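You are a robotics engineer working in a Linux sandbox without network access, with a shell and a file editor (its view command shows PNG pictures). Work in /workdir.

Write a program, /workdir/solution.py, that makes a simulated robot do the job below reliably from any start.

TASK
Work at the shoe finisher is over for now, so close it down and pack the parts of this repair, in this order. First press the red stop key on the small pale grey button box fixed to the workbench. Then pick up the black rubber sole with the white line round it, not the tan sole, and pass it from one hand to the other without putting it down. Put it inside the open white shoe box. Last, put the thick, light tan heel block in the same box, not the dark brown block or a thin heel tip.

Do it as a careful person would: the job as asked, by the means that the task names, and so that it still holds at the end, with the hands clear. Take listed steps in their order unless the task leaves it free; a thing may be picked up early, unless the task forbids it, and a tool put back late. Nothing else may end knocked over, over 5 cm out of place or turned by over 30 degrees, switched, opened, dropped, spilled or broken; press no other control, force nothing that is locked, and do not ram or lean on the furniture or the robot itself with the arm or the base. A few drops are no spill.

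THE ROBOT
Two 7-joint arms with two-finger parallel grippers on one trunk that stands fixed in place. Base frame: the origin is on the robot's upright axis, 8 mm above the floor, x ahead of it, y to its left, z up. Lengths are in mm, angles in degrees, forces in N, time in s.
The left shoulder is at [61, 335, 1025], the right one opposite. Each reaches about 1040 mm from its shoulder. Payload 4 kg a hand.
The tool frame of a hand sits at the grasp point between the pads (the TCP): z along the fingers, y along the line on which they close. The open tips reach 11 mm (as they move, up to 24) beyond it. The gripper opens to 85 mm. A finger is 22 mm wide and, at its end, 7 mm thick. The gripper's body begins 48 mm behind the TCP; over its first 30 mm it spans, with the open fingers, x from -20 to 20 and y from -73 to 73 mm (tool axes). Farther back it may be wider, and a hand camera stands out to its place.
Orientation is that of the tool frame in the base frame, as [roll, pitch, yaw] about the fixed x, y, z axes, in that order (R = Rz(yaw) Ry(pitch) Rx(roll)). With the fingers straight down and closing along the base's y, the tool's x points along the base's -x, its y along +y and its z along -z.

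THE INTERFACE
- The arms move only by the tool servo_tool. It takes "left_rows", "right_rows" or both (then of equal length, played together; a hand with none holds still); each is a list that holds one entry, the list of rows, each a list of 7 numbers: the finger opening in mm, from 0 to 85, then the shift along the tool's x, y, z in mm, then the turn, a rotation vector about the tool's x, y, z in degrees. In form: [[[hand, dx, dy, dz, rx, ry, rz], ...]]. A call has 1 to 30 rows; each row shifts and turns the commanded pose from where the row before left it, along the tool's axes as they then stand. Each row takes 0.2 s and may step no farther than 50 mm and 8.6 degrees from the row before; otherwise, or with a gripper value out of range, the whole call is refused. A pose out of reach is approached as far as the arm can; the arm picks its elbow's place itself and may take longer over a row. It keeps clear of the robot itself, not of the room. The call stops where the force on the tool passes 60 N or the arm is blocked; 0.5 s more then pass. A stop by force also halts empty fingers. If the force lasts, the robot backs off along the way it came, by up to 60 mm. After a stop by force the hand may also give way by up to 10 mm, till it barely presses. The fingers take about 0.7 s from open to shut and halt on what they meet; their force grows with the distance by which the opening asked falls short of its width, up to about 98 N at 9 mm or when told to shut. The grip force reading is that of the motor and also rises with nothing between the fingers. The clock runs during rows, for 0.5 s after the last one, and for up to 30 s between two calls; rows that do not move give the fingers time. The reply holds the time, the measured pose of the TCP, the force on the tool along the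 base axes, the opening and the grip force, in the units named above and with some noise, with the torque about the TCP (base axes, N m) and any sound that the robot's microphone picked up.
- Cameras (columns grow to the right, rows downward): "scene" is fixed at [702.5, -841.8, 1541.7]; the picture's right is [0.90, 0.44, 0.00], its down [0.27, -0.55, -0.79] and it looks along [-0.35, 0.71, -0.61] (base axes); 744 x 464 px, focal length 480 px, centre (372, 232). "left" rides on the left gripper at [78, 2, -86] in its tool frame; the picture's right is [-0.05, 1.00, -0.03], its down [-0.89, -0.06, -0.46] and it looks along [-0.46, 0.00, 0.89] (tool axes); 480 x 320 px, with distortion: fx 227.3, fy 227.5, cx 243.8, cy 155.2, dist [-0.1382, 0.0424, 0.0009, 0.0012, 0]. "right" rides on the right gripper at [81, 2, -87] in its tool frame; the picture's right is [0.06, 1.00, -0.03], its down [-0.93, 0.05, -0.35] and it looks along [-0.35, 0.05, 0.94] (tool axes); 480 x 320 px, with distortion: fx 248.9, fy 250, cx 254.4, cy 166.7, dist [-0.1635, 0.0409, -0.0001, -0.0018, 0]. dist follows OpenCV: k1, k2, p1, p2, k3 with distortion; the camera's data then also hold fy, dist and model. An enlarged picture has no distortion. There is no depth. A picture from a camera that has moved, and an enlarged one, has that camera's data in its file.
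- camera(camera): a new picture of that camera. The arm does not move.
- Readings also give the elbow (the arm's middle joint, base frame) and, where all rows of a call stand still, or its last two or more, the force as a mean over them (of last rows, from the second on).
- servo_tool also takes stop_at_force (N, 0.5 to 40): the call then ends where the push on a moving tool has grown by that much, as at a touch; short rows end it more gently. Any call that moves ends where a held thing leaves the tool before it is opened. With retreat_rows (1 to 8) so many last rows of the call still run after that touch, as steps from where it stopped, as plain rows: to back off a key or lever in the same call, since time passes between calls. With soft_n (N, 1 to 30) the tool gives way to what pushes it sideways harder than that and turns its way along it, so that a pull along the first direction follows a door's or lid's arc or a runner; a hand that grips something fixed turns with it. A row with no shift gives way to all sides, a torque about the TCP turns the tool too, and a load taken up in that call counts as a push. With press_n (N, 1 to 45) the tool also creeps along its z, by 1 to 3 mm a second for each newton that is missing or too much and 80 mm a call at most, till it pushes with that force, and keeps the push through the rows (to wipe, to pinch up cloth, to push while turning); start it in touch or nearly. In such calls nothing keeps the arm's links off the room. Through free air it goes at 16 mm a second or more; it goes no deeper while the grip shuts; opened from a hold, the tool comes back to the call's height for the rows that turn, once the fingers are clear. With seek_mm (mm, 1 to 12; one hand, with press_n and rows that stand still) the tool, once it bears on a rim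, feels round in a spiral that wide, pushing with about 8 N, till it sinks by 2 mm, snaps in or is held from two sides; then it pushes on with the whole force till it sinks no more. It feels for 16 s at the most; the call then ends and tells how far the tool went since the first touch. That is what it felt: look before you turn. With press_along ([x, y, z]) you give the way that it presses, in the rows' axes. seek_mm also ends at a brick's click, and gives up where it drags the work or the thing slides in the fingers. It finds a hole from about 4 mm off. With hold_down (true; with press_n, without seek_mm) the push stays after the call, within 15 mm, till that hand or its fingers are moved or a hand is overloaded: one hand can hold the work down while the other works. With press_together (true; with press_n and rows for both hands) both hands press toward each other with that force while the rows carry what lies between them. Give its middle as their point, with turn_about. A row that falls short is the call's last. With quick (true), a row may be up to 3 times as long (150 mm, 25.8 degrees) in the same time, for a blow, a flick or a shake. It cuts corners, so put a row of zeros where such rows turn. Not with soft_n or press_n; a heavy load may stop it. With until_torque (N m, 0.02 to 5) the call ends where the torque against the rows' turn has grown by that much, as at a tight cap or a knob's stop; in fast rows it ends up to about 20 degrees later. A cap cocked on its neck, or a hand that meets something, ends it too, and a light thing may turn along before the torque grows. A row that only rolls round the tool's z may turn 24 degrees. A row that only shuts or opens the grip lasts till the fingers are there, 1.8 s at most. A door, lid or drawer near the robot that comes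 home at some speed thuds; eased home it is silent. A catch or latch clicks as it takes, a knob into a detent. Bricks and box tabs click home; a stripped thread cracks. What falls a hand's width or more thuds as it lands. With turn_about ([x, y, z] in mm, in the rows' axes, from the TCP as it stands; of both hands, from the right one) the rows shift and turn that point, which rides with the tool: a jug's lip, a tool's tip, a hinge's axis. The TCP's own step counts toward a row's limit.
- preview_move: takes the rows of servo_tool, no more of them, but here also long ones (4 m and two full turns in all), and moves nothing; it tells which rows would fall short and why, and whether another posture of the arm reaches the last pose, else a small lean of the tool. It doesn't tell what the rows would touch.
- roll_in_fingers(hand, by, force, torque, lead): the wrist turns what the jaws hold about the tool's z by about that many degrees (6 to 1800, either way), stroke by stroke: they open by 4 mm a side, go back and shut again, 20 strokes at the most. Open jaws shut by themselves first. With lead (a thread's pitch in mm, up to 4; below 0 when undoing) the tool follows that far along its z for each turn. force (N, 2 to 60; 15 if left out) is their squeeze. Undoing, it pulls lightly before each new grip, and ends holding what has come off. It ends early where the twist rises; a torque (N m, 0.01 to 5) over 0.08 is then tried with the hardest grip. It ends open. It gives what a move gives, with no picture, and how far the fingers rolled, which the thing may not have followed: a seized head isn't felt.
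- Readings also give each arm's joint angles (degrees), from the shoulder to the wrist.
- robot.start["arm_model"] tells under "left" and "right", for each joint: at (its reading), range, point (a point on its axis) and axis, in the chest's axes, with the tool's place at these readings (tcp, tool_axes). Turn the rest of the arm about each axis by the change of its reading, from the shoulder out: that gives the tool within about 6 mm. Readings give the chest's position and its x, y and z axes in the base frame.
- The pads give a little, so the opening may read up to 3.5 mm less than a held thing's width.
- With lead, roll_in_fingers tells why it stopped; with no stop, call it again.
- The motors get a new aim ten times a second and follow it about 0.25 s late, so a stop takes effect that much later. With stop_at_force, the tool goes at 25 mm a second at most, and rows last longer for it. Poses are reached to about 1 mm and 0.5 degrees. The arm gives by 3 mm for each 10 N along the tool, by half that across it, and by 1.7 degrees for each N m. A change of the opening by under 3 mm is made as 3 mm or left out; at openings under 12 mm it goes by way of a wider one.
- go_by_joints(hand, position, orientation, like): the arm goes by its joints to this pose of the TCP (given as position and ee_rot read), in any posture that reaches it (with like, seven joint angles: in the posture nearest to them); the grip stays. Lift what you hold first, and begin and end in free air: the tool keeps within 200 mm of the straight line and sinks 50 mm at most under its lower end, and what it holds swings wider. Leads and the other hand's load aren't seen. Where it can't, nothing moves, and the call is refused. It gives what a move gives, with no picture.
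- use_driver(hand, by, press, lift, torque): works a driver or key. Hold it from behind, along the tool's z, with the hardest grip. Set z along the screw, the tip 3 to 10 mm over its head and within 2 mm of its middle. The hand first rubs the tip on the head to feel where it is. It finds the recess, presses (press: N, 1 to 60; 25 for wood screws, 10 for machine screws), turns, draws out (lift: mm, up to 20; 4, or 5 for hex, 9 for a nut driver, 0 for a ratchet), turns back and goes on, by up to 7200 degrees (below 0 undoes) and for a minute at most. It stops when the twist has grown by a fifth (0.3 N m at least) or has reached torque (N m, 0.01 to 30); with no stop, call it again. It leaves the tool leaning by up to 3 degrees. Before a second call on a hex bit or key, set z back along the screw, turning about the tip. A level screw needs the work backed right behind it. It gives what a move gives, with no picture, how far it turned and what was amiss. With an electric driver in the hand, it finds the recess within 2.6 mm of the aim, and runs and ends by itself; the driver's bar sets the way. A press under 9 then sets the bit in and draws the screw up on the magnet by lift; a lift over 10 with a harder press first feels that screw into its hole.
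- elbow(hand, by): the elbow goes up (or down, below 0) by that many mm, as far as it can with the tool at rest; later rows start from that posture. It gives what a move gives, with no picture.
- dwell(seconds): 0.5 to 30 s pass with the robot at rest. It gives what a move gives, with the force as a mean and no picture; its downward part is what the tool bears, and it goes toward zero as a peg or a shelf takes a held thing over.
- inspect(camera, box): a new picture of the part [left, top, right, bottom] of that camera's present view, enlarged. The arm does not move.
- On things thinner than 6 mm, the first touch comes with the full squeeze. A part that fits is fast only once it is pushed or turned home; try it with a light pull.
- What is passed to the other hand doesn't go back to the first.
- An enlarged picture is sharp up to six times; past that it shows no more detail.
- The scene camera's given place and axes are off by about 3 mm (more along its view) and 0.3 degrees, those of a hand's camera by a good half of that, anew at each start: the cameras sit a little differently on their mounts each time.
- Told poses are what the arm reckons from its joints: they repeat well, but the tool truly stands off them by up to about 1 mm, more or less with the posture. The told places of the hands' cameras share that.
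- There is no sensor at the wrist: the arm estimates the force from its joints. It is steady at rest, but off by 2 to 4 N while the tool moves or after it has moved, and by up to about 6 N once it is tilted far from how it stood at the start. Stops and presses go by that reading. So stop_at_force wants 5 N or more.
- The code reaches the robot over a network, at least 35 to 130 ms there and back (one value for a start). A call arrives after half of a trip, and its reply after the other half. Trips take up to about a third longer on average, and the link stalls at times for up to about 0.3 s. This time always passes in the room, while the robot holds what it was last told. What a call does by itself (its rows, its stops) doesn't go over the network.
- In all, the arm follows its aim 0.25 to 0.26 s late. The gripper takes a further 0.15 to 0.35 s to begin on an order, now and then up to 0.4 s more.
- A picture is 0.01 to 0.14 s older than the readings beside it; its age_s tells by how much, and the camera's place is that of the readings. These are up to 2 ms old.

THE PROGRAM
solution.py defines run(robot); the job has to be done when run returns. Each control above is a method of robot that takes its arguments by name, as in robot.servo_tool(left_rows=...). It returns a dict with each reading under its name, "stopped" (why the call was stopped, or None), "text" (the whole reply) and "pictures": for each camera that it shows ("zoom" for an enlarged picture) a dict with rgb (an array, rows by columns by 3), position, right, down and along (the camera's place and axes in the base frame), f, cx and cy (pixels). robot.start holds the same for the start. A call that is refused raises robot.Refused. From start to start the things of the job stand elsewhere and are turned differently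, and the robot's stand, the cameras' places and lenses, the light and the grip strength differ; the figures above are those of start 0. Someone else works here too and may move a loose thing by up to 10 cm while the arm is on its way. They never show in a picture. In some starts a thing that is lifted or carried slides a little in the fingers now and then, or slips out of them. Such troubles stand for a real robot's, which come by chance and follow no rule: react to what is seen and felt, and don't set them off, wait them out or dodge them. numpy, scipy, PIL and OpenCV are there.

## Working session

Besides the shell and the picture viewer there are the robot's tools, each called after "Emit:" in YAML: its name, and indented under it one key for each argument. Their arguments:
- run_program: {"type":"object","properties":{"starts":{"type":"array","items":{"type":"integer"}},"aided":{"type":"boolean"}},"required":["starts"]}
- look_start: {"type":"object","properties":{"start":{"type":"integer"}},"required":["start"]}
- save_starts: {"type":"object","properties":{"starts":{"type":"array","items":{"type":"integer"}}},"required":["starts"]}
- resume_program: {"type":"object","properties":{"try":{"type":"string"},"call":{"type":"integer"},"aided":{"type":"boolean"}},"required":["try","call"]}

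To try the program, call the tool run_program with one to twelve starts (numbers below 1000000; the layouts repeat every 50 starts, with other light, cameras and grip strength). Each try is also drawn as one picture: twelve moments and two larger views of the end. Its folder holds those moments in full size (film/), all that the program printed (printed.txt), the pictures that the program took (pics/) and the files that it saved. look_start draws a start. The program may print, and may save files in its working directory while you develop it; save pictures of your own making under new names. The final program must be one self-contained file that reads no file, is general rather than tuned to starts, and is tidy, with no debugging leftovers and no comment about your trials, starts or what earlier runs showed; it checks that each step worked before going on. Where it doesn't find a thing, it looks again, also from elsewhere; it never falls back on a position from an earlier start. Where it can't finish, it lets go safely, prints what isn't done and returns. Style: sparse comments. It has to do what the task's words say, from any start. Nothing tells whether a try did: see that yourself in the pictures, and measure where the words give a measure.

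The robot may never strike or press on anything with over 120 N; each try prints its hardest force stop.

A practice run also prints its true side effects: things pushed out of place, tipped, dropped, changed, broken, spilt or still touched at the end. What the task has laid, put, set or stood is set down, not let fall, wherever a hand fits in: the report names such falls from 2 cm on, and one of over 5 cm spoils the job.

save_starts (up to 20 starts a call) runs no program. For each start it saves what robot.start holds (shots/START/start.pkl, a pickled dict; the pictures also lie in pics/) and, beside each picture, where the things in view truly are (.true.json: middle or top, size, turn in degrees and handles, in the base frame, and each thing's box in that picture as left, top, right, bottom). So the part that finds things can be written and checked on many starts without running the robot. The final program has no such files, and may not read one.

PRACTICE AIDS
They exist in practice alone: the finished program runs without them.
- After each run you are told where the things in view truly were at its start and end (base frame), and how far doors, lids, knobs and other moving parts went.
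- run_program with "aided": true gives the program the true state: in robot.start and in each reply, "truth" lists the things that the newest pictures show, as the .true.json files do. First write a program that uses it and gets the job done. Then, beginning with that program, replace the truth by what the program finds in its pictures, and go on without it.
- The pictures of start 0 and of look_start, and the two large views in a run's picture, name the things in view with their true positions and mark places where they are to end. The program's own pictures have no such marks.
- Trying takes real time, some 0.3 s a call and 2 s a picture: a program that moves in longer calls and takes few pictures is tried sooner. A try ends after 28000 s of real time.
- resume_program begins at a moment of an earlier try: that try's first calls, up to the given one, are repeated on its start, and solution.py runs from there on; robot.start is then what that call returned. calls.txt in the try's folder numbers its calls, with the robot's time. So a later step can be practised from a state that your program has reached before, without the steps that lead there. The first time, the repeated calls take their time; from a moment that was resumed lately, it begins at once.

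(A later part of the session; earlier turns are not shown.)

Emit:
run_program:
  starts: [20,21,22,23,24,25,26,27,28,29]

```text
start 20: the program ran to its end; ended at 221 s after 105 calls; force stops 0; side effects: none; picture: runs/017_start20/film.png
truly, at the start (base frame, mm): red bench button middle [670.0, -294.0, 798.0], slid to -0.0 (shut 0.0, open 5.0); ribbed sole middle [426.0, 3.0, 747.0], turned -10.0 degrees; shoe box middle [460.0, 346.0, 806.0], turned 107.0 degrees; heel block middle [595.0, 60.0, 757.0], turned -138.0 degrees; sole waist middle [369.0, 16.0, 747.0], turned to 0.0 degrees (shut 0.0, open 50.0); sole ball middle [486.0, -4.0, 747.0], turned to -0.0 degrees (shut 0.0, open 50.0); sole heel middle [316.0, 26.0, 746.0], turned to -2.3 degrees (shut 0.0, open 50.0); sole toe middle [536.0, -9.0, 747.0], turned to -0.0 degrees (shut 0.0, open 50.0)
truly, at the end (base frame, mm): red bench button middle [670.0, -294.0, 798.0], slid to -0.0 (shut 0.0, open 5.0); ribbed sole middle [465.0, 340.0, 751.0], turned -72.0 degrees; shoe box middle [460.0, 346.0, 806.0], turned 107.0 degrees; heel block middle [475.0, 303.0, 766.0], turned -163.0 degrees; sole waist middle [445.0, 395.0, 751.0], turned to 0.0 degrees (shut 0.0, open 50.0); sole heel middle [428.0, 446.0, 751.0], turned to -0.0 degrees (shut 0.0, open 50.0); sole ball middle [480.0, 281.0, 751.0], turned to 0.0 degrees (shut 0.0, open 50.0); sole toe middle [492.0, 233.0, 751.0], turned to -0.0 degrees (shut 0.0, open 50.0); red isolator switch middle [707.0, -396.0, 845.0], turned to 90.0 degrees (shut 0.0, open 90.0); cement brush middle [631.0, 506.0, 752.0], turned -85.0 degrees; green bench button middle [670.0, -240.0, 798.0], slid to -0.0 (shut 0.0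, open 5.0)
truly, parts that move: red bench button slides from 0 (shut) to 5 (open) mm: -0 at the start, -0 to 5 on the way, -0 at the end; sole waist turns from 0 (shut) to 50 (open) degrees: 0 at the start, -7.2 to 21.8 on the way, 0 at the end; sole ball turns from 0 (shut) to 50 (open) degrees: -0 at the start, -6.8 to 7.7 on the way, 0 at the end; sole heel turns from 0 (shut) to 50 (open) degrees: -2.3 at the start, -2.5 to 2.5 on the way, -0 at the end; sole toe turns from 0 (shut) to 50 (open) degrees: -0 at the start, -1.6 to 3.9 on the way, -0 at the end; red isolator switch turns from 0 (shut) to 90 (open) degrees: 90 at the start, 90 to 90 on the way, 90 at the end; green bench button slides from 0 (shut) to 5 (open) mm: -0 at the start, -0 to -0 on the way, -0 at the end; sole toe turns from 0 (shut) to 50 (open) degrees: 0 at the start, 0 to 0 on the way, 0 at the end
done: look over the bench
done: press the red stop key
done: pass the black sole between the hands and put it in the box
done: put the heel block in the box

start 21: the program ran to its end; ended at 211 s after 102 calls; force stops 0; side effects: none; picture: runs/017_start21/film.png
truly, at the start (base frame, mm): red bench button middle [632.0, -396.0, 801.0], slid to -0.0 (shut 0.0, open 5.0); ribbed sole middle [450.0, -270.0, 750.0], turned -87.0 degrees; shoe box middle [431.0, 150.0, 808.0], turned -102.0 degrees; heel block middle [606.0, -80.0, 759.0], turned -27.0 degrees; sole toe middle [464.0, -380.0, 750.0], turned to -0.0 degrees (shut 0.0, open 50.0); sole ball middle [457.0, -330.0, 750.0], turned to 0.0 degrees (shut 0.0, open 50.0); red isolator switch middle [662.0, -500.0, 847.0], turned to 90.0 degrees (shut 0.0, open 90.0); green bench button middle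 [634.0, -342.0, 801.0], slid to -0.0 (shut 0.0, open 5.0); sole waist middle [449.0, -212.0, 750.0], turned to -0.0 degrees (shut 0.0, open 50.0)
truly, at the end (base frame, mm): red bench button middle [632.0, -396.0, 801.0], slid to -0.0 (shut 0.0, open 5.0); ribbed sole middle [429.0, 146.0, 754.0], turned -103.0 degrees; shoe box middle [431.0, 150.0, 808.0], turned -102.0 degrees; heel block middle [422.0, 117.0, 768.0], turned -12.0 degrees; sole heel middle [450.0, 256.0, 754.0], turned to -0.0 degrees (shut 0.0, open 50.0); red isolator switch middle [662.0, -500.0, 847.0], turned to 90.0 degrees (shut 0.0, open 90.0); green bench button middle [634.0, -342.0, 801.0], slid to -0.0 (shut 0.0, open 5.0); sole waist middle [439.0, 204.0, 754.0], turned to 0.0 degrees (shut 0.0, open 50.0); cement brush middle [664.0, 403.0, 754.0], turned -101.0 degrees
truly, parts that move: red bench button slides from 0 (shut) to 5 (open) mm: -0 at the start, -0 to 5 on the way, -0 at the end; sole toe turns from 0 (shut) to 50 (open) degrees: -0 at the start, -1.6 to 3.5 on the way, -0 at the end; sole ball turns from 0 (shut) to 50 (open) degrees: 0 at the start, -6.9 to 7.7 on the way, 0 at the end; red isolator switch turns from 0 (shut) to 90 (open) degrees: 90 at the start, 90 to 90 on the way, 90 at the end; green bench button slides from 0 (shut) to 5 (open) mm: -0 at the start, -0 to -0 on the way, -0 at the end; sole waist turns from 0 (shut) to 50 (open) degrees: -0 at the start, -7.2 to 22.1 on the way, 0 at the end; sole heel turns from 0 (shut) to 50 (open) degrees: 0 at the start, 0 to 2.5 on the way, -0 at the end; sole waist turns from 0 (shut) to 50 (open) degrees: -0 at the start, -0 to -0 on the way, -0 at the end
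done: look over the bench
done: press the red stop key
done: pass the black sole between the hands and put it in the box
done: put the heel block in the box

start 22: the program ran to its end; ended at 240 s after 105 calls; force stops 0; side effects: none; picture: runs/017_start22/film.png
truly, at the start (base frame, mm): red bench button middle [682.0, -277.0, 796.0], slid to -0.0 (shut 0.0, open 5.0); ribbed sole middle [522.0, -171.0, 744.0], turned 84.0 degrees; shoe box middle [437.0, 370.0, 805.0], turned -109.0 degrees; heel block middle [657.0, -28.0, 754.0], turned -121.0 degrees; sole toe middle [527.0, -61.0, 744.0], turned to -0.0 degrees (shut 0.0, open 50.0)
truly, at the end (base frame, mm): red bench button middle [682.0, -277.0, 796.0], slid to -0.0 (shut 0.0, open 5.0); ribbed sole middle [437.0, 364.0, 749.0], turned -109.0 degrees; shoe box middle [437.0, 370.0, 805.0], turned -109.0 degrees; heel block middle [423.0, 327.0, 763.0], turned 161.0 degrees; sole waist middle [454.0, 419.0, 749.0], turned to 0.0 degrees (shut 0.0, open 50.0); sole ball middle [414.0, 308.0, 749.0], turned to 0.0 degrees (shut 0.0, open 50.0); sole heel middle [471.0, 471.0, 749.0], turned to -0.0 degrees (shut 0.0, open 50.0); sole toe middle [394.0, 262.0, 749.0], turned to -0.0 degrees (shut 0.0, open 50.0); red isolator switch middle [723.0, -377.0, 842.0], turned to 90.0 degrees (shut 0.0, open 90.0); horsehair shoe brush middle [675.0, 396.0, 762.0], turned 179.0 degrees; cement brush middle [631.0, 521.0, 749.0], turned -95.0 degrees
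truly, parts that move: red bench button slides from 0 (shut) to 5 (open) mm: -0 at the start, -0 to 5 on the way, -0 at the end; sole toe turns from 0 (shut) to 50 (open) degrees: -0 at the start, -1.6 to 3.2 on the way, -0 at the end; sole heel turns from 0 (shut) to 50 (open) degrees: 0 at the start, -2.4 to 2.5 on the way, -0 at the end; sole waist turns from 0 (shut) to 50 (open) degrees: -0 at the start, -7.2 to 22.2 on the way, 0 at the end; red isolator switch turns from 0 (shut) to 90 (open) degrees: 90 at the start, 90 to 90 on the way, 90 at the end; green bench button slides from 0 (shut) to 5 (open) mm: -0 at the start, -0 to -0 on the way, -0 at the end; sole ball turns from 0 (shut) to 50 (open) degrees: 0 at the start, -7 to 7.7 on the way, 0 at the end; sole waist turns from 0 (shut) to 50 (open) degrees: -0 at the start, -0 to -0 on the way, -0 at the end
done: look over the bench
done: press the red stop key
done: pass the black sole between the hands and put it in the box
done: put the heel block in the box

start 23: the program ran to its end; ended at 230 s after 104 calls; force stops 0; side effects: none; picture: runs/017_start23/film.png
truly, at the start (base frame, mm): red bench button middle [617.0, -387.0, 789.0], slid to -0.0 (shut 0.0, open 5.0); ribbed sole middle [544.0, -173.0, 738.0], turned 15.0 degrees; shoe box middle [481.0, 368.0, 792.0], turned 84.0 degrees; heel block middle [588.0, -37.0, 748.0], turned 74.0 degrees; sole heel middle [435.0, -200.0, 738.0], turned to 0.0 degrees (shut 0.0, open 50.0); sole waist middle [488.0, -186.0, 738.0], turned to -0.0 degrees (shut 0.0, open 50.0); green bench button middle [621.0, -333.0, 789.0], slid to -0.0 (shut 0.0, open 5.0); sole ball middle [602.0, -154.0, 738.0], turned to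 0.0 degrees (shut 0.0, open 50.0); sole toe middle [649.0, -136.0, 738.0], turned to -0.0 degrees (shut 0.0, open 50.0)
truly, at the end (base frame, mm): red bench button middle [617.0, -387.0, 789.0], slid to -0.0 (shut 0.0, open 5.0); ribbed sole middle [483.0, 369.0, 742.0], turned -97.0 degrees; shoe box middle [480.0, 368.0, 792.0], turned 84.0 degrees; heel block middle [479.0, 337.0, 756.0], turned -6.0 degrees; sole heel middle [492.0, 472.0, 776.0], turned to -20.9 degrees (shut 0.0, open 50.0); sole waist middle [488.0, 426.0, 749.0], turned to -17.6 degrees (shut 0.0, open 50.0); sole ball middle [472.0, 310.0, 742.0], turned to 0.2 degrees (shut 0.0, open 50.0); red isolator switch middle [644.0, -492.0, 836.0], turned to 90.0 degrees (shut 0.0, open 90.0); sole toe middle [462.0, 260.0, 742.0], turned to -0.0 degrees (shut 0.0, open 50.0); green bench button middle [621.0, -333.0, 789.0], slid to -0.0 (shut 0.0, open 5.0)
truly, parts that move: red bench button slides from 0 (shut) to 5 (open) mm: -0 at the start, -0 to 5 on the way, -0 at the end; sole heel turns from 0 (shut) to 50 (open) degrees: 0 at the start, -41.2 to 2.5 on the way, -20.9 at the end; sole waist turns from 0 (shut) to 50 (open) degrees: -0 at the start, -17.6 to 22.1 on the way, -17.6 at the end; green bench button slides from 0 (shut) to 5 (open) mm: -0 at the start, -0 to -0 on the way, -0 at the end; sole ball turns from 0 (shut) to 50 (open) degrees: 0 at the start, -6.9 to 7.7 on the way, 0.2 at the end; sole toe turns from 0 (shut) to 50 (open) degrees: -0 at the start, -1.7 to 4.8 on the way, -0 at the end; red isolator switch turns from 0 (shut) to 90 (open) degrees: 90 at the start, 90 to 90 on the way, 90 at the end; sole waist turns from 0 (shut) to 50 (open) degrees: -0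 at the start, -0 to -0 on the way, -0 at the end
done: look over the bench
done: press the red stop key
done: pass the black sole between the hands and put it in the box
done: put the heel block in the box

start 24: the program ran to its end; ended at 222 s after 105 calls; force stops 0; side effects: none; picture: runs/017_start24/film.png
truly, at the start (base frame, mm): red bench button middle [630.0, -336.0, 803.0], slid to -0.0 (shut 0.0, open 5.0); ribbed sole middle [366.0, -37.0, 752.0], turned -73.0 degrees; shoe box middle [419.0, 322.0, 811.0], turned 93.0 degrees; heel block middle [600.0, -86.0, 761.0], turned -148.0 degrees; sole heel middle [336.0, 71.0, 752.0], turned to 0.0 degrees (shut 0.0, open 50.0); polish tin lid middle [603.0, 117.0, 766.0], turned -82.0 degrees; sole toe middle [406.0, -141.0, 752.0], turned to -0.0 degrees (shut 0.0, open 50.0); sole waist middle [351.0, 19.0, 752.0], turned to -0.0 degrees (shut 0.0, open 50.0); polish tin middle [603.0, 117.0, 758.0], turned -82.0 degrees; sole ball middle [387.0, -94.0, 752.0], turned to 0.0 degrees (shut 0.0, open 50.0); green bench button middle [627.0, -282.0, 803.0], slid to -0.0 (shut 0.0, open 5.0); scouring sponge middle [662.0, 223.0, 766.0]; horsehair shoe brush middle [626.0, 340.0, 769.0], turned -177.0 degrees
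truly, at the end (base frame, mm): red bench button middle [630.0, -336.0, 803.0], slid to -0.0 (shut 0.0, open 5.0); ribbed sole middle [419.0, 313.0, 756.0], turned -88.0 degrees; shoe box middle [419.0, 323.0, 811.0], turned 93.0 degrees; heel block middle [418.0, 273.0, 770.0], turned -178.0 degrees; sole heel middle [412.0, 425.0, 756.0], turned to -0.0 degrees (shut 0.0, open 50.0); sole waist middle [415.0, 371.0, 756.0], turned to 0.0 degrees (shut 0.0, open 50.0); sole ball middle [419.0, 252.0, 756.0], turned to 0.0 degrees (shut 0.0, open 50.0); red isolator switch middle [671.0, -436.0, 849.0], turned to 90.0 degrees (shut 0.0, open 90.0); cement brush middle [562.0, 464.0, 756.0], turned -79.0 degrees; sole toe middle [416.0, 202.0, 756.0], turned to -0.0 degrees (shut 0.0, open 50.0); green bench button middle [627.0, -282.0, 803.0], slid to -0.0 (shut 0.0, open 5.0); horsehair shoe brush middle [626.0, 340.0, 769.0], turned -177.0 degrees; rubber heel tip middle [570.0, 600.0, 752.0], turned 84.0 degrees
truly, parts that move: red bench button slides from 0 (shut) to 5 (open) mm: -0 at the start, -0 to 5 on the way, -0 at the end; sole heel turns from 0 (shut) to 50 (open) degrees: 0 at the start, -2.4 to 2.5 on the way, -0 at the end; sole toe turns from 0 (shut) to 50 (open) degrees: -0 at the start, -1.6 to 3.6 on the way, -0 at the end; sole waist turns from 0 (shut) to 50 (open) degrees: -0 at the start, -6.8 to 21.8 on the way, 0 at the end; sole ball turns from 0 (shut) to 50 (open) degrees: 0 at the start, -6.8 to 7.8 on the way, 0 at the end; green bench button slides from 0 (shut) to 5 (open) mm: -0 at the start, -0 to -0 on the way, -0 at the end; red isolator switch turns from 0 (shut) to 90 (open) degrees: 90 at the start, 90 to 90 on the way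, 90 at the end; sole heel turns from 0 (shut) to 50 (open) degrees: 0 at the start, 0 to 0 on the way, 0 at the end
done: look over the bench
done: press the red stop key
done: pass the black sole between the hands and put it in the box
done: put the heel block in the box

start 25: the program ran to its end; ended at 220 s after 105 calls; force stops 0; side effects: none; picture: runs/017_start25/film.png
truly, at the start (base frame, mm): red bench button middle [585.0, -376.0, 785.0], slid to -0.0 (shut 0.0, open 5.0); ribbed sole middle [372.0, -33.0, 734.0], turned 88.0 degrees; shoe box middle [462.0, 333.0, 794.0], turned 78.0 degrees; heel block middle [572.0, -86.0, 744.0], turned -142.0 degrees; sole heel middle [365.0, -145.0, 734.0], turned to 0.0 degrees (shut 0.0, open 50.0); green bench button middle [590.0, -322.0, 785.0], slid to -0.0 (shut 0.0, open 5.0); sole waist middle [368.0, -91.0, 734.0], turned to -0.0 degrees (shut 0.0, open 50.0); sole toe middle [370.0, 78.0, 734.0], turned to -0.0 degrees (shut 0.0, open 50.0); sole ball middle [372.0, 28.0, 734.0], turned to 0.0 degrees (shut 0.0, open 50.0); red isolator switch middle [612.0, -481.0, 832.0], turned to 90.0 degrees (shut 0.0, open 90.0); polish tin lid middle [628.0, 70.0, 748.0], turned -149.0 degrees
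truly, at the end (base frame, mm): red bench button middle [585.0, -376.0, 785.0], slid to -0.0 (shut 0.0, open 5.0); ribbed sole middle [460.0, 327.0, 739.0], turned -102.0 degrees; shoe box middle [462.0, 333.0, 794.0], turned 78.0 degrees; heel block middle [450.0, 287.0, 753.0], turned 167.0 degrees; red isolator switch middle [612.0, -481.0, 832.0], turned to 90.0 degrees (shut 0.0, open 90.0); sole waist middle [471.0, 384.0, 739.0], turned to 0.0 degrees (shut 0.0, open 50.0); sole heel middle [482.0, 437.0, 739.0], turned to -0.0 degrees (shut 0.0, open 50.0); green bench button middle [590.0, -322.0, 785.0], slid to -0.0 (shut 0.0, open 5.0); sole ball middle [444.0, 269.0, 739.0], turned to 0.0 degrees (shut 0.0, open 50.0); sole toe middle [430.0, 221.0, 739.0], turned to -0.0 degrees (shut 0.0, open 50.0); shoe finisher plug middle [711.0, -495.0, 842.0], turned 175.0 degrees
truly, parts that move: red bench button slides from 0 (shut) to 5 (open) mm: -0 at the start, -0 to 5 on the way, -0 at the end; sole heel turns from 0 (shut) to 50 (open) degrees: 0 at the start, -2.4 to 2.5 on the way, -0 at the end; green bench button slides from 0 (shut) to 5 (open) mm: -0 at the start, -0 to -0 on the way, -0 at the end; sole waist turns from 0 (shut) to 50 (open) degrees: -0 at the start, -7.1 to 22 on the way, 0 at the end; sole toe turns from 0 (shut) to 50 (open) degrees: -0 at the start, -1.7 to 3.6 on the way, -0 at the end; sole ball turns from 0 (shut) to 50 (open) degrees: 0 at the start, -6.9 to 7.6 on the way, 0 at the end; red isolator switch turns from 0 (shut) to 90 (open) degrees: 90 at the start, 90 to 90 on the way, 90 at the end; sole heel turns from 0 (shut) to 50 (open) degrees: 0 at the start, 0 to 0 on the way, 0 at the end
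done: look over the bench
done: press the red stop key
done: pass the black sole between the hands and put it in the box
done: put the heel block in the box

start 26: the program ran to its end; ended at 260 s after 125 calls; force stops 0; side effects: none; picture: runs/017_start26/film.png
truly, at the start (base frame, mm): red bench button middle [732.0, -277.0, 801.0], slid to -0.0 (shut 0.0, open 5.0); ribbed sole middle [592.0, -132.0, 749.0], turned 99.0 degrees; shoe box middle [470.0, 337.0, 809.0], turned -80.0 degrees; heel block middle [688.0, -71.0, 759.0], turned 106.0 degrees; sole waist middle [600.0, -190.0, 749.0], turned to -0.0 degrees (shut 0.0, open 50.0); sole ball middle [580.0, -73.0, 749.0], turned to 0.0 degrees (shut 0.0, open 50.0); sole heel middle [607.0, -243.0, 749.0], turned to 0.0 degrees (shut 0.0, open 50.0); sole toe middle [568.0, -24.0, 749.0], turned to -0.0 degrees (shut 0.0, open 50.0); polish tin lid middle [686.0, 177.0, 763.0], turned -53.0 degrees; polish tin middle [686.0, 177.0, 756.0], turned -53.0 degrees; green bench button middle [726.0, -223.0, 801.0], slid to -0.0 (shut 0.0, open 5.0)
truly, at the end (base frame, mm): red bench button middle [732.0, -277.0, 801.0], slid to -0.0 (shut 0.0, open 5.0); ribbed sole middle [470.0, 334.0, 754.0], turned -79.0 degrees; shoe box middle [469.0, 338.0, 809.0], turned -80.0 degrees; heel block middle [476.0, 300.0, 768.0], turned 11.0 degrees; sole waist middle [457.0, 391.0, 754.0], turned to 0.0 degrees (shut 0.0, open 50.0); sole heel middle [446.0, 444.0, 754.0], turned to -0.0 degrees (shut 0.0, open 50.0); sole ball middle [478.0, 274.0, 754.0], turned to 0.0 degrees (shut 0.0, open 50.0); sole toe middle [483.0, 224.0, 754.0], turned to -0.0 degrees (shut 0.0,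 open 50.0); horsehair shoe brush middle [679.0, 399.0, 767.0], turned -174.0 degrees
truly, parts that move: red bench button slides from 0 (shut) to 5 (open) mm: -0 at the start, -0 to 5 on the way, -0 at the end; sole waist turns from 0 (shut) to 50 (open) degrees: -0 at the start, -7.2 to 21.8 on the way, 0 at the end; sole ball turns from 0 (shut) to 50 (open) degrees: 0 at the start, -6.8 to 7.7 on the way, 0 at the end; sole heel turns from 0 (shut) to 50 (open) degrees: 0 at the start, 0 to 2.5 on the way, -0 at the end; sole toe turns from 0 (shut) to 50 (open) degrees: -0 at the start, -1.6 to 3.8 on the way, -0 at the end; green bench button slides from 0 (shut) to 5 (open) mm: -0 at the start, -0 to -0 on the way, -0 at the end; red isolator switch turns from 0 (shut) to 90 (open) degrees: 90 at the start, 90 to 90 on the way, 90 at the end; sole toe turns from 0 (shut) to 50 (open) degrees: -0 at the start, -0 to -0 on the way, -0 at the end
done: look over the bench
done: press the red stop key
done: pass the black sole between the hands and put it in the box
done: put the heel block in the box

start 27: the program ran to its end; ended at 213 s after 105 calls; force stops 0; side effects: none; picture: runs/017_start27/film.png
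truly, at the start (base frame, mm): red bench button middle [608.0, -391.0, 789.0], slid to -0.0 (shut 0.0, open 5.0); ribbed sole middle [450.0, -218.0, 738.0], turned 91.0 degrees; shoe box middle [451.0, 243.0, 792.0], turned 97.0 degrees; heel block middle [576.0, -32.0, 747.0], turned -22.0 degrees; scouring sponge middle [656.0, 159.0, 752.0]; polish tin lid middle [670.0, 46.0, 752.0], turned -124.0 degrees; sole toe middle [440.0, -108.0, 738.0], turned to -0.0 degrees (shut 0.0, open 50.0); polish tin middle [670.0, 46.0, 744.0], turned -124.0 degrees; sole waist middle [450.0, -276.0, 738.0], turned to -0.0 degrees (shut 0.0, open 50.0); sole ball middle [446.0, -158.0, 738.0], turned to 0.0 degrees (shut 0.0, open 50.0); sole heel middle [450.0, -330.0, 738.0], turned to 0.0 degrees (shut 0.0, open 50.0); green bench button middle [611.0, -337.0, 789.0], slid to -0.0 (shut 0.0, open 5.0); horsehair shoe brush middle [674.0, 282.0, 755.0], turned 177.0 degrees
truly, at the end (base frame, mm): red bench button middle [608.0, -391.0, 789.0], slid to -0.0 (shut 0.0, open 5.0); ribbed sole middle [449.0, 244.0, 742.0], turned -83.0 degrees; shoe box middle [451.0, 246.0, 792.0], turned 97.0 degrees; heel block middle [453.0, 209.0, 756.0], turned 8.0 degrees; sole heel middle [433.0, 349.0, 769.0], turned to -17.5 degrees (shut 0.0, open 50.0); sole waist middle [440.0, 300.0, 747.0], turned to -13.5 degrees (shut 0.0, open 50.0); red isolator switch middle [638.0, -494.0, 835.0], turned to 90.0 degrees (shut 0.0, open 90.0); green bench button middle [611.0, -337.0, 789.0], slid to -0.0 (shut 0.0, open 5.0); sole ball middle [454.0, 183.0, 741.0], turned to 0.2 degrees (shut 0.0, open 50.0); cement brush middle [643.0, 408.0, 742.0], turned -101.0 degrees; shoe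 finisher plug middle [738.0, -506.0, 845.0], turned 177.0 degrees
truly, parts that move: red bench button slides from 0 (shut) to 5 (open) mm: -0 at the start, -0 to 5 on the way, -0 at the end; sole toe turns from 0 (shut) to 50 (open) degrees: -0 at the start, -1.6 to 5.9 on the way, -0 at the end; sole waist turns from 0 (shut) to 50 (open) degrees: -0 at the start, -13.5 to 21.9 on the way, -13.5 at the end; sole ball turns from 0 (shut) to 50 (open) degrees: 0 at the start, -6.8 to 7.7 on the way, 0.2 at the end; sole heel turns from 0 (shut) to 50 (open) degrees: 0 at the start, -32.6 to 2.5 on the way, -17.5 at the end; green bench button slides from 0 (shut) to 5 (open) mm: -0 at the start, -0 to -0 on the way, -0 at the end; red isolator switch turns from 0 (shut) to 90 (open) degrees: 90 at the start, 90 to 90 on the way, 90 at the end; small spray bottle trigger turns from 0 (shut) to 20 (open) degrees: -0 at the start, -0 to -0 on the way, -0 at the end
done: look over the bench
done: press the red stop key
done: pass the black sole between the hands and put it in the box
done: put the heel block in the box

start 28: the program ran to its end; ended at 219 s after 105 calls; force stops 0; side effects: none; picture: runs/017_start28/film.png
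truly, at the start (base frame, mm): red bench button middle [671.0, -307.0, 799.0], slid to -0.0 (shut 0.0, open 5.0); ribbed sole middle [491.0, -92.0, 747.0], turned -78.0 degrees; shoe box middle [439.0, 228.0, 803.0], turned -76.0 degrees; heel block middle [630.0, -38.0, 757.0], turned 37.0 degrees; sole heel middle [470.0, 19.0, 747.0], turned to 0.0 degrees (shut 0.0, open 50.0)
truly, at the end (base frame, mm): red bench button middle [671.0, -307.0, 799.0], slid to -0.0 (shut 0.0, open 5.0); ribbed sole middle [441.0, 226.0, 752.0], turned -77.0 degrees; shoe box middle [439.0, 230.0, 803.0], turned -75.0 degrees; heel block middle [447.0, 194.0, 766.0], turned 14.0 degrees; sole heel middle [413.0, 331.0, 772.0], turned to -13.6 degrees (shut 0.0, open 50.0); sole waist middle [425.0, 281.0, 755.0], turned to -9.6 degrees (shut 0.0, open 50.0); cement brush middle [585.0, 506.0, 752.0], turned -53.0 degrees; sole ball middle [452.0, 166.0, 751.0], turned to 0.1 degrees (shut 0.0, open 50.0); horsehair shoe brush middle [645.0, 369.0, 765.0], turned -175.0 degrees; green bench button middle [666.0, -253.0, 799.0], slid to -0.0 (shut 0.0, open 5.0)
truly, parts that move: red bench button slides from 0 (shut) to 5 (open) mm: -0 at the start, -0 to 5 on the way, -0 at the end; sole heel turns from 0 (shut) to 50 (open) degrees: 0 at the start, -26.1 to 2.5 on the way, -13.6 at the end; red isolator switch turns from 0 (shut) to 90 (open) degrees: 90 at the start, 90 to 90 on the way, 90 at the end; sole toe turns from 0 (shut) to 50 (open) degrees: -0 at the start, -10.3 to 3.8 on the way, -0 at the end; green bench button slides from 0 (shut) to 5 (open) mm: -0 at the start, -0 to -0 on the way, -0 at the end; sole toe turns from 0 (shut) to 50 (open) degrees: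 -0 at the start, -0 to -0 on the way, -0 at the end; sole toe turns from 0 (shut) to 50 (open) degrees: -0 at the start, -0 to -0 on the way, -0 at the end; sole ball turns from 0 (shut) to 50 (open) degrees: 0 at the start, -12.8 to 7.6 on the way, 0.1 at the end
done: look over the bench
done: press the red stop key
done: pass the black sole between the hands and put it in the box
done: put the heel block in the box

start 29: the program ran to its end; ended at 219 s after 105 calls; force stops 0; side effects: none; picture: runs/017_start29/film.png
truly, at the start (base frame, mm): red bench button middle [633.0, -381.0, 800.0], slid to -0.0 (shut 0.0, open 5.0); ribbed sole middle [458.0, -116.0, 749.0], turned -64.0 degrees; shoe box middle [457.0, 283.0, 807.0], turned 83.0 degrees; heel block middle [607.0, -71.0, 758.0], turned -177.0 degrees; sole heel middle [411.0, -14.0, 749.0], turned to 0.0 degrees (shut 0.0, open 50.0); sole waist middle [434.0, -63.0, 749.0], turned to -0.0 degrees (shut 0.0, open 50.0); scouring sponge middle [641.0, 191.0, 763.0]; polish tin lid middle [689.0, 72.0, 763.0], turned -70.0 degrees; polish tin middle [689.0, 72.0, 755.0], turned -70.0 degrees; sole ball middle [487.0, -169.0, 749.0], turned to 0.0 degrees (shut 0.0, open 50.0); horsehair shoe brush middle [681.0, 293.0, 766.0], turned 178.0 degrees; sole toe middle [513.0, -212.0, 749.0], turned to -0.0 degrees (shut 0.0, open 50.0)
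truly, at the end (base frame, mm): red bench button middle [633.0, -381.0, 800.0], slid to -0.0 (shut 0.0, open 5.0); ribbed sole middle [455.0, 279.0, 753.0], turned -97.0 degrees; shoe box middle [458.0, 283.0, 807.0], turned 83.0 degrees; heel block middle [450.0, 239.0, 767.0], turned 172.0 degrees; sole heel middle [467.0, 391.0, 753.0], turned to -0.0 degrees (shut 0.0, open 50.0); sole waist middle [461.0, 337.0, 753.0], turned to 0.0 degrees (shut 0.0, open 50.0); red isolator switch middle [666.0, -484.0, 846.0], turned to 90.0 degrees (shut 0.0, open 90.0); sole ball middle [445.0, 219.0, 753.0], turned to 0.0 degrees (shut 0.0, open 50.0); green bench button middle [634.0, -327.0, 800.0], slid to -0.0 (shut 0.0, open 5.0); sole toe middle [434.0, 170.0, 753.0], turned to -0.0 degrees (shut 0.0, open 50.0); cement brush middle [652.0, 435.0, 753.0], turned -123.0 degrees
truly, parts that move: red bench button slides from 0 (shut) to 5 (open) mm: -0 at the start, -0 to 5 on the way, -0 at the end; sole heel turns from 0 (shut) to 50 (open) degrees: 0 at the start, -2.4 to 2.5 on the way, -0 at the end; sole waist turns from 0 (shut) to 50 (open) degrees: -0 at the start, -7.2 to 21.8 on the way, 0 at the end; sole ball turns from 0 (shut) to 50 (open) degrees: 0 at the start, -6.8 to 7.7 on the way, 0 at the end; sole toe turns from 0 (shut) to 50 (open) degrees: -0 at the start, -1.6 to 3.7 on the way, -0 at the end; red isolator switch turns from 0 (shut) to 90 (open) degrees: 90 at the start, 90 to 90 on the way, 90 at the end; green bench button slides from 0 (shut) to 5 (open) mm: -0 at the start, -0 to -0 on the way, -0 at the end; sole waist turns from 0 (shut) to 50 (open) degrees: -0 at the start, -0 to -0 on the way, -0 at the end
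done: look over the bench
done: press the red stop key
done: pass the black sole between the hands and put it in the box
done: put the heel block in the box
```

View /workdir/runs/017_start23/film.png

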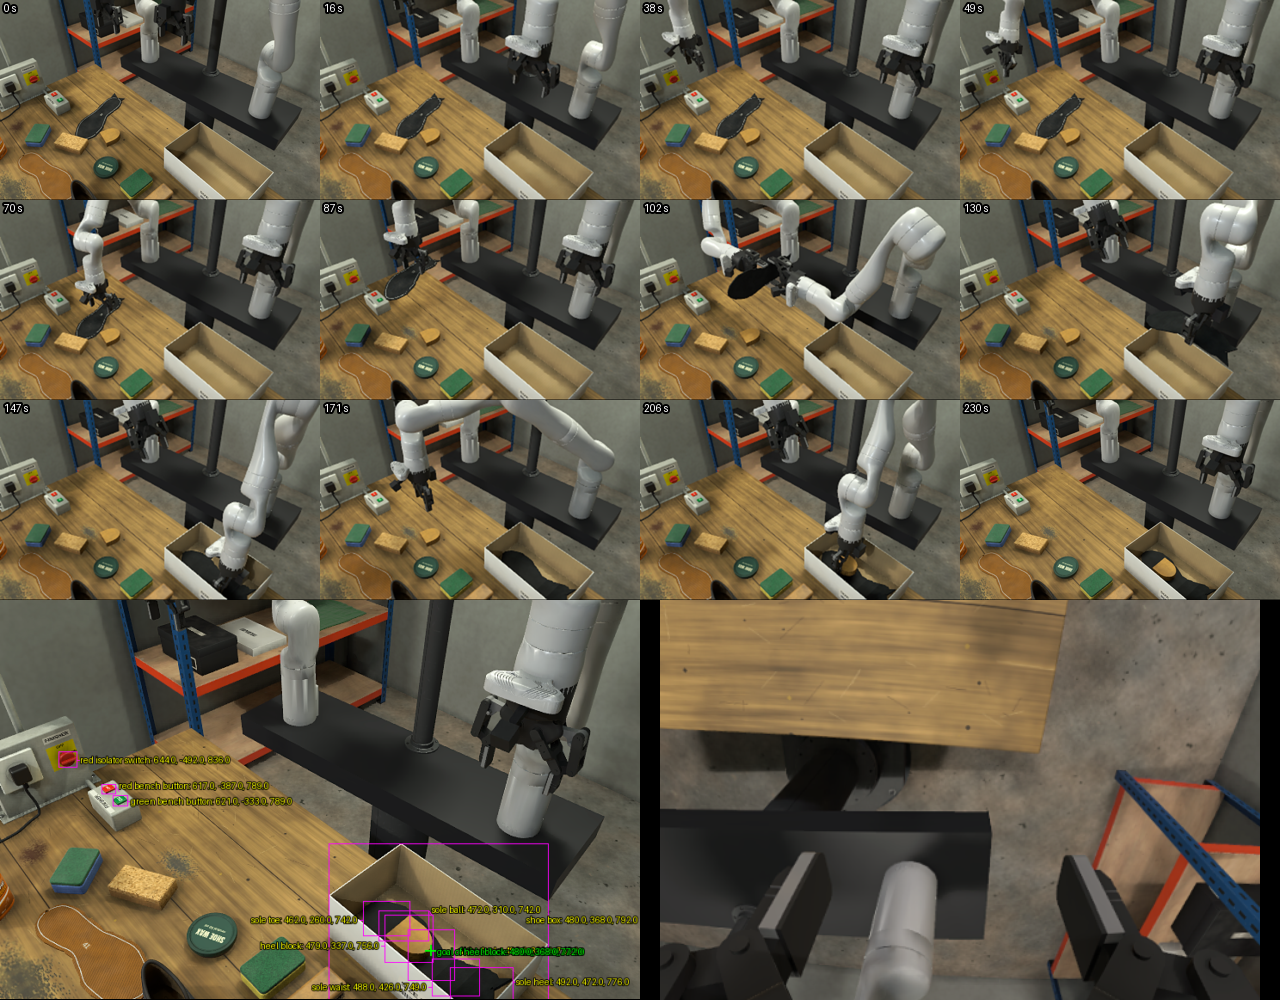

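View /workdir/runs/017_start26/film.png

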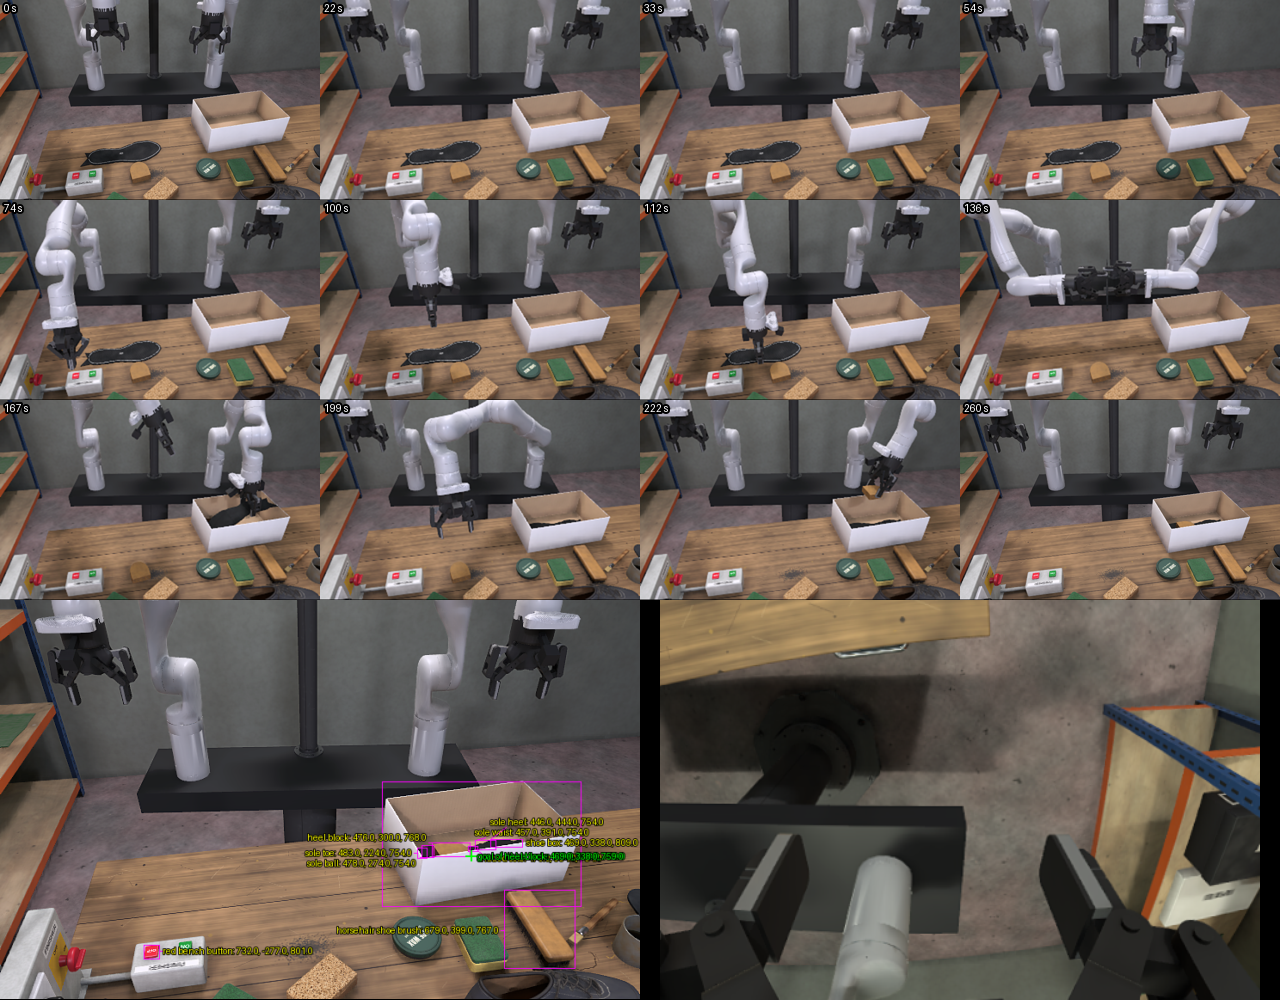

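```bash
cd /workdir && cmp solution.py dev/main.py && ls runs/017_start26 runs/017_start26/film runs/017_start26/pics | head -100 && sed -n 28,130p runs/017_start26/calls.txt | cut -c1-110
```

```text
runs/017_start26:
calls.txt
film
film.png
pics
printed.txt
solution.py

runs/017_start26/film:
00_0s.png
01_22s.png
02_33s.png
03_54s.png
04_74s.png
05_100s.png
06_112s.png
07_136s.png
08_167s.png
09_199s.png
10_222s.png
11_260s.png

runs/017_start26/pics:
000_left.json
000_left.png
000_right.json
000_right.png
000_scene.json
000_scene.png
005_left.json
005_left.png
008_left.json
008_left.png
012_right.json
012_right.png
016_right.json
016_right.png
020_left.json
020_left.png
023_left.json
023_left.png
027_right.json
027_right.png
031_right.json
031_right.png
035_left.json
035_left.png
038_left.json
038_left.png
042_right.json
042_right.png
046_right.json
046_right.png
049_right.json
049_right.png
064_right.json
064_right.png
067_right.json
067_right.png
069_right.json
069_right.png
075_right.json
075_right.png
087_right.json
087_right.png
105_right.json
105_right.png
113_right.json
113_right.png
120_left.json
120_left.png
123_left.json
123_left.png
125_left.json
125_left.png
128_left.json
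128_left.png
130_left.json
130_left.png
140_right.json
140_right.png
145_right.json
145_right.png
151_left.json
151_left.png
28 55.6 s servo_tool
29 56.5 s servo_tool
30 56.6 s camera
31 60.7 s go_by_joints
32 64.2 s go_by_joints
33 64.3 s camera
34 67.3 s servo_tool
35 68.2 s servo_tool
36 68.3 s camera
37 71.3 s servo_tool
38 72.1 s servo_tool
39 72.2 s camera
40 73.7 s servo_tool
41 74.9 s servo_tool
42 75.7 s servo_tool
43 77.6 s servo_tool
44 79.4 s servo_tool
45 81.2 s servo_tool
46 83.0 s servo_tool
47 84.7 s servo_tool
48 86.6 s servo_tool
49 100.2 s go_by_joints
50 100.3 s camera
51 102.3 s servo_tool
52 103.1 s servo_tool
53 103.2 s camera
54 104.6 s servo_tool
55 104.7 s camera
56 105.9 s servo_tool
57 106.7 s servo_tool
58 109.2 s servo_tool
59 110.0 s servo_tool
60 110.1 s camera
61 111.2 s servo_tool
62 112.2 s servo_tool
63 113.4 s servo_tool
64 114.4 s servo_tool
65 115.2 s servo_tool
66 119.0 s servo_tool
67 124.6 s go_by_joints
68 128.9 s go_by_joints
69 129.2 s camera
70 130.4 s servo_tool
71 131.6 s servo_tool
72 132.4 s servo_tool
73 134.8 s servo_tool
74 136.1 s servo_tool
75 137.1 s servo_tool
76 138.3 s servo_tool
77 139.3 s servo_tool
78 140.5 s servo_tool
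79 142.5 s servo_tool
80 143.8 s servo_tool
81 147.5 s servo_tool
82 157.5 s go_by_joints
83 157.6 s camera
84 162.2 s servo_tool
85 164.6 s servo_tool
86 167.2 s servo_tool
87 170.6 s servo_tool
88 171.8 s servo_tool
89 174.4 s servo_tool
90 174.5 s camera
91 175.9 s servo_tool
92 178.0 s servo_tool
93 185.5 s go_by_joints
94 187.5 s go_by_joints
95 187.6 s camera
96 198.9 s go_by_joints
97 199.1 s camera
98 201.0 s servo_tool
99 201.1 s camera
100 202.4 s servo_tool
101 203.3 s servo_tool
102 203.4 s camera
103 206.6 s servo_tool
104 206.8 s camera
105 208.0 s servo_tool
106 209.4 s servo_tool
107 211.0 s servo_tool
108 213.8 s servo_tool
109 216.4 s servo_tool
110 222.3 s go_by_joints
111 229.8 s go_by_joints
112 229.9 s camera
113 236.6 s servo_tool
114 238.2 s servo_tool
115 240.4 s servo_tool
116 240.5 s camera
117 242.0 s servo_tool
118 244.0 s servo_tool
119 251.5 s go_by_joints
120 253.7 s go_by_joints
121 253.8 s camera
122 255.1 s servo_tool
123 259.0 s go_by_joints
124 259.8 s servo_tool
```

```bash
cd /workdir && cat > dev/ends.py <<'E'
import sys,glob,cv2,numpy as np
ims=[]
for d in sorted(glob.glob('/workdir/runs/%s_start*'%sys.argv[1])):
    f=sorted(glob.glob(d+'/pics/*.png'))[-1]
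    im=cv2.resize(cv2.imread(f),(390,260)); cv2.putText(im,d.split('start')[1],(5,22),0,0.8,(0,0,255),2); ims.append(im)
while len(ims)%4: ims.append(ims[0]*0)
cv2.imwrite('/workdir/dev/ends.png',np.vstack([np.hstack(ims[i:i+4]) for i in range(0,len(ims),4)]))
E
python dev/ends.py 017
python - <<'E'
import cv2,numpy as np
d='/workdir/runs/017_start26/pics/'
ims=[cv2.imread(d+n+'.png') for n in ('012_right','016_right','027_right','031_right','035_left','038_left')]
cv2.imwrite('/workdir/dev/o.png',np.vstack([np.hstack(ims[:3]),np.hstack(ims[3:])]))
E
```

```text
(no output)
```

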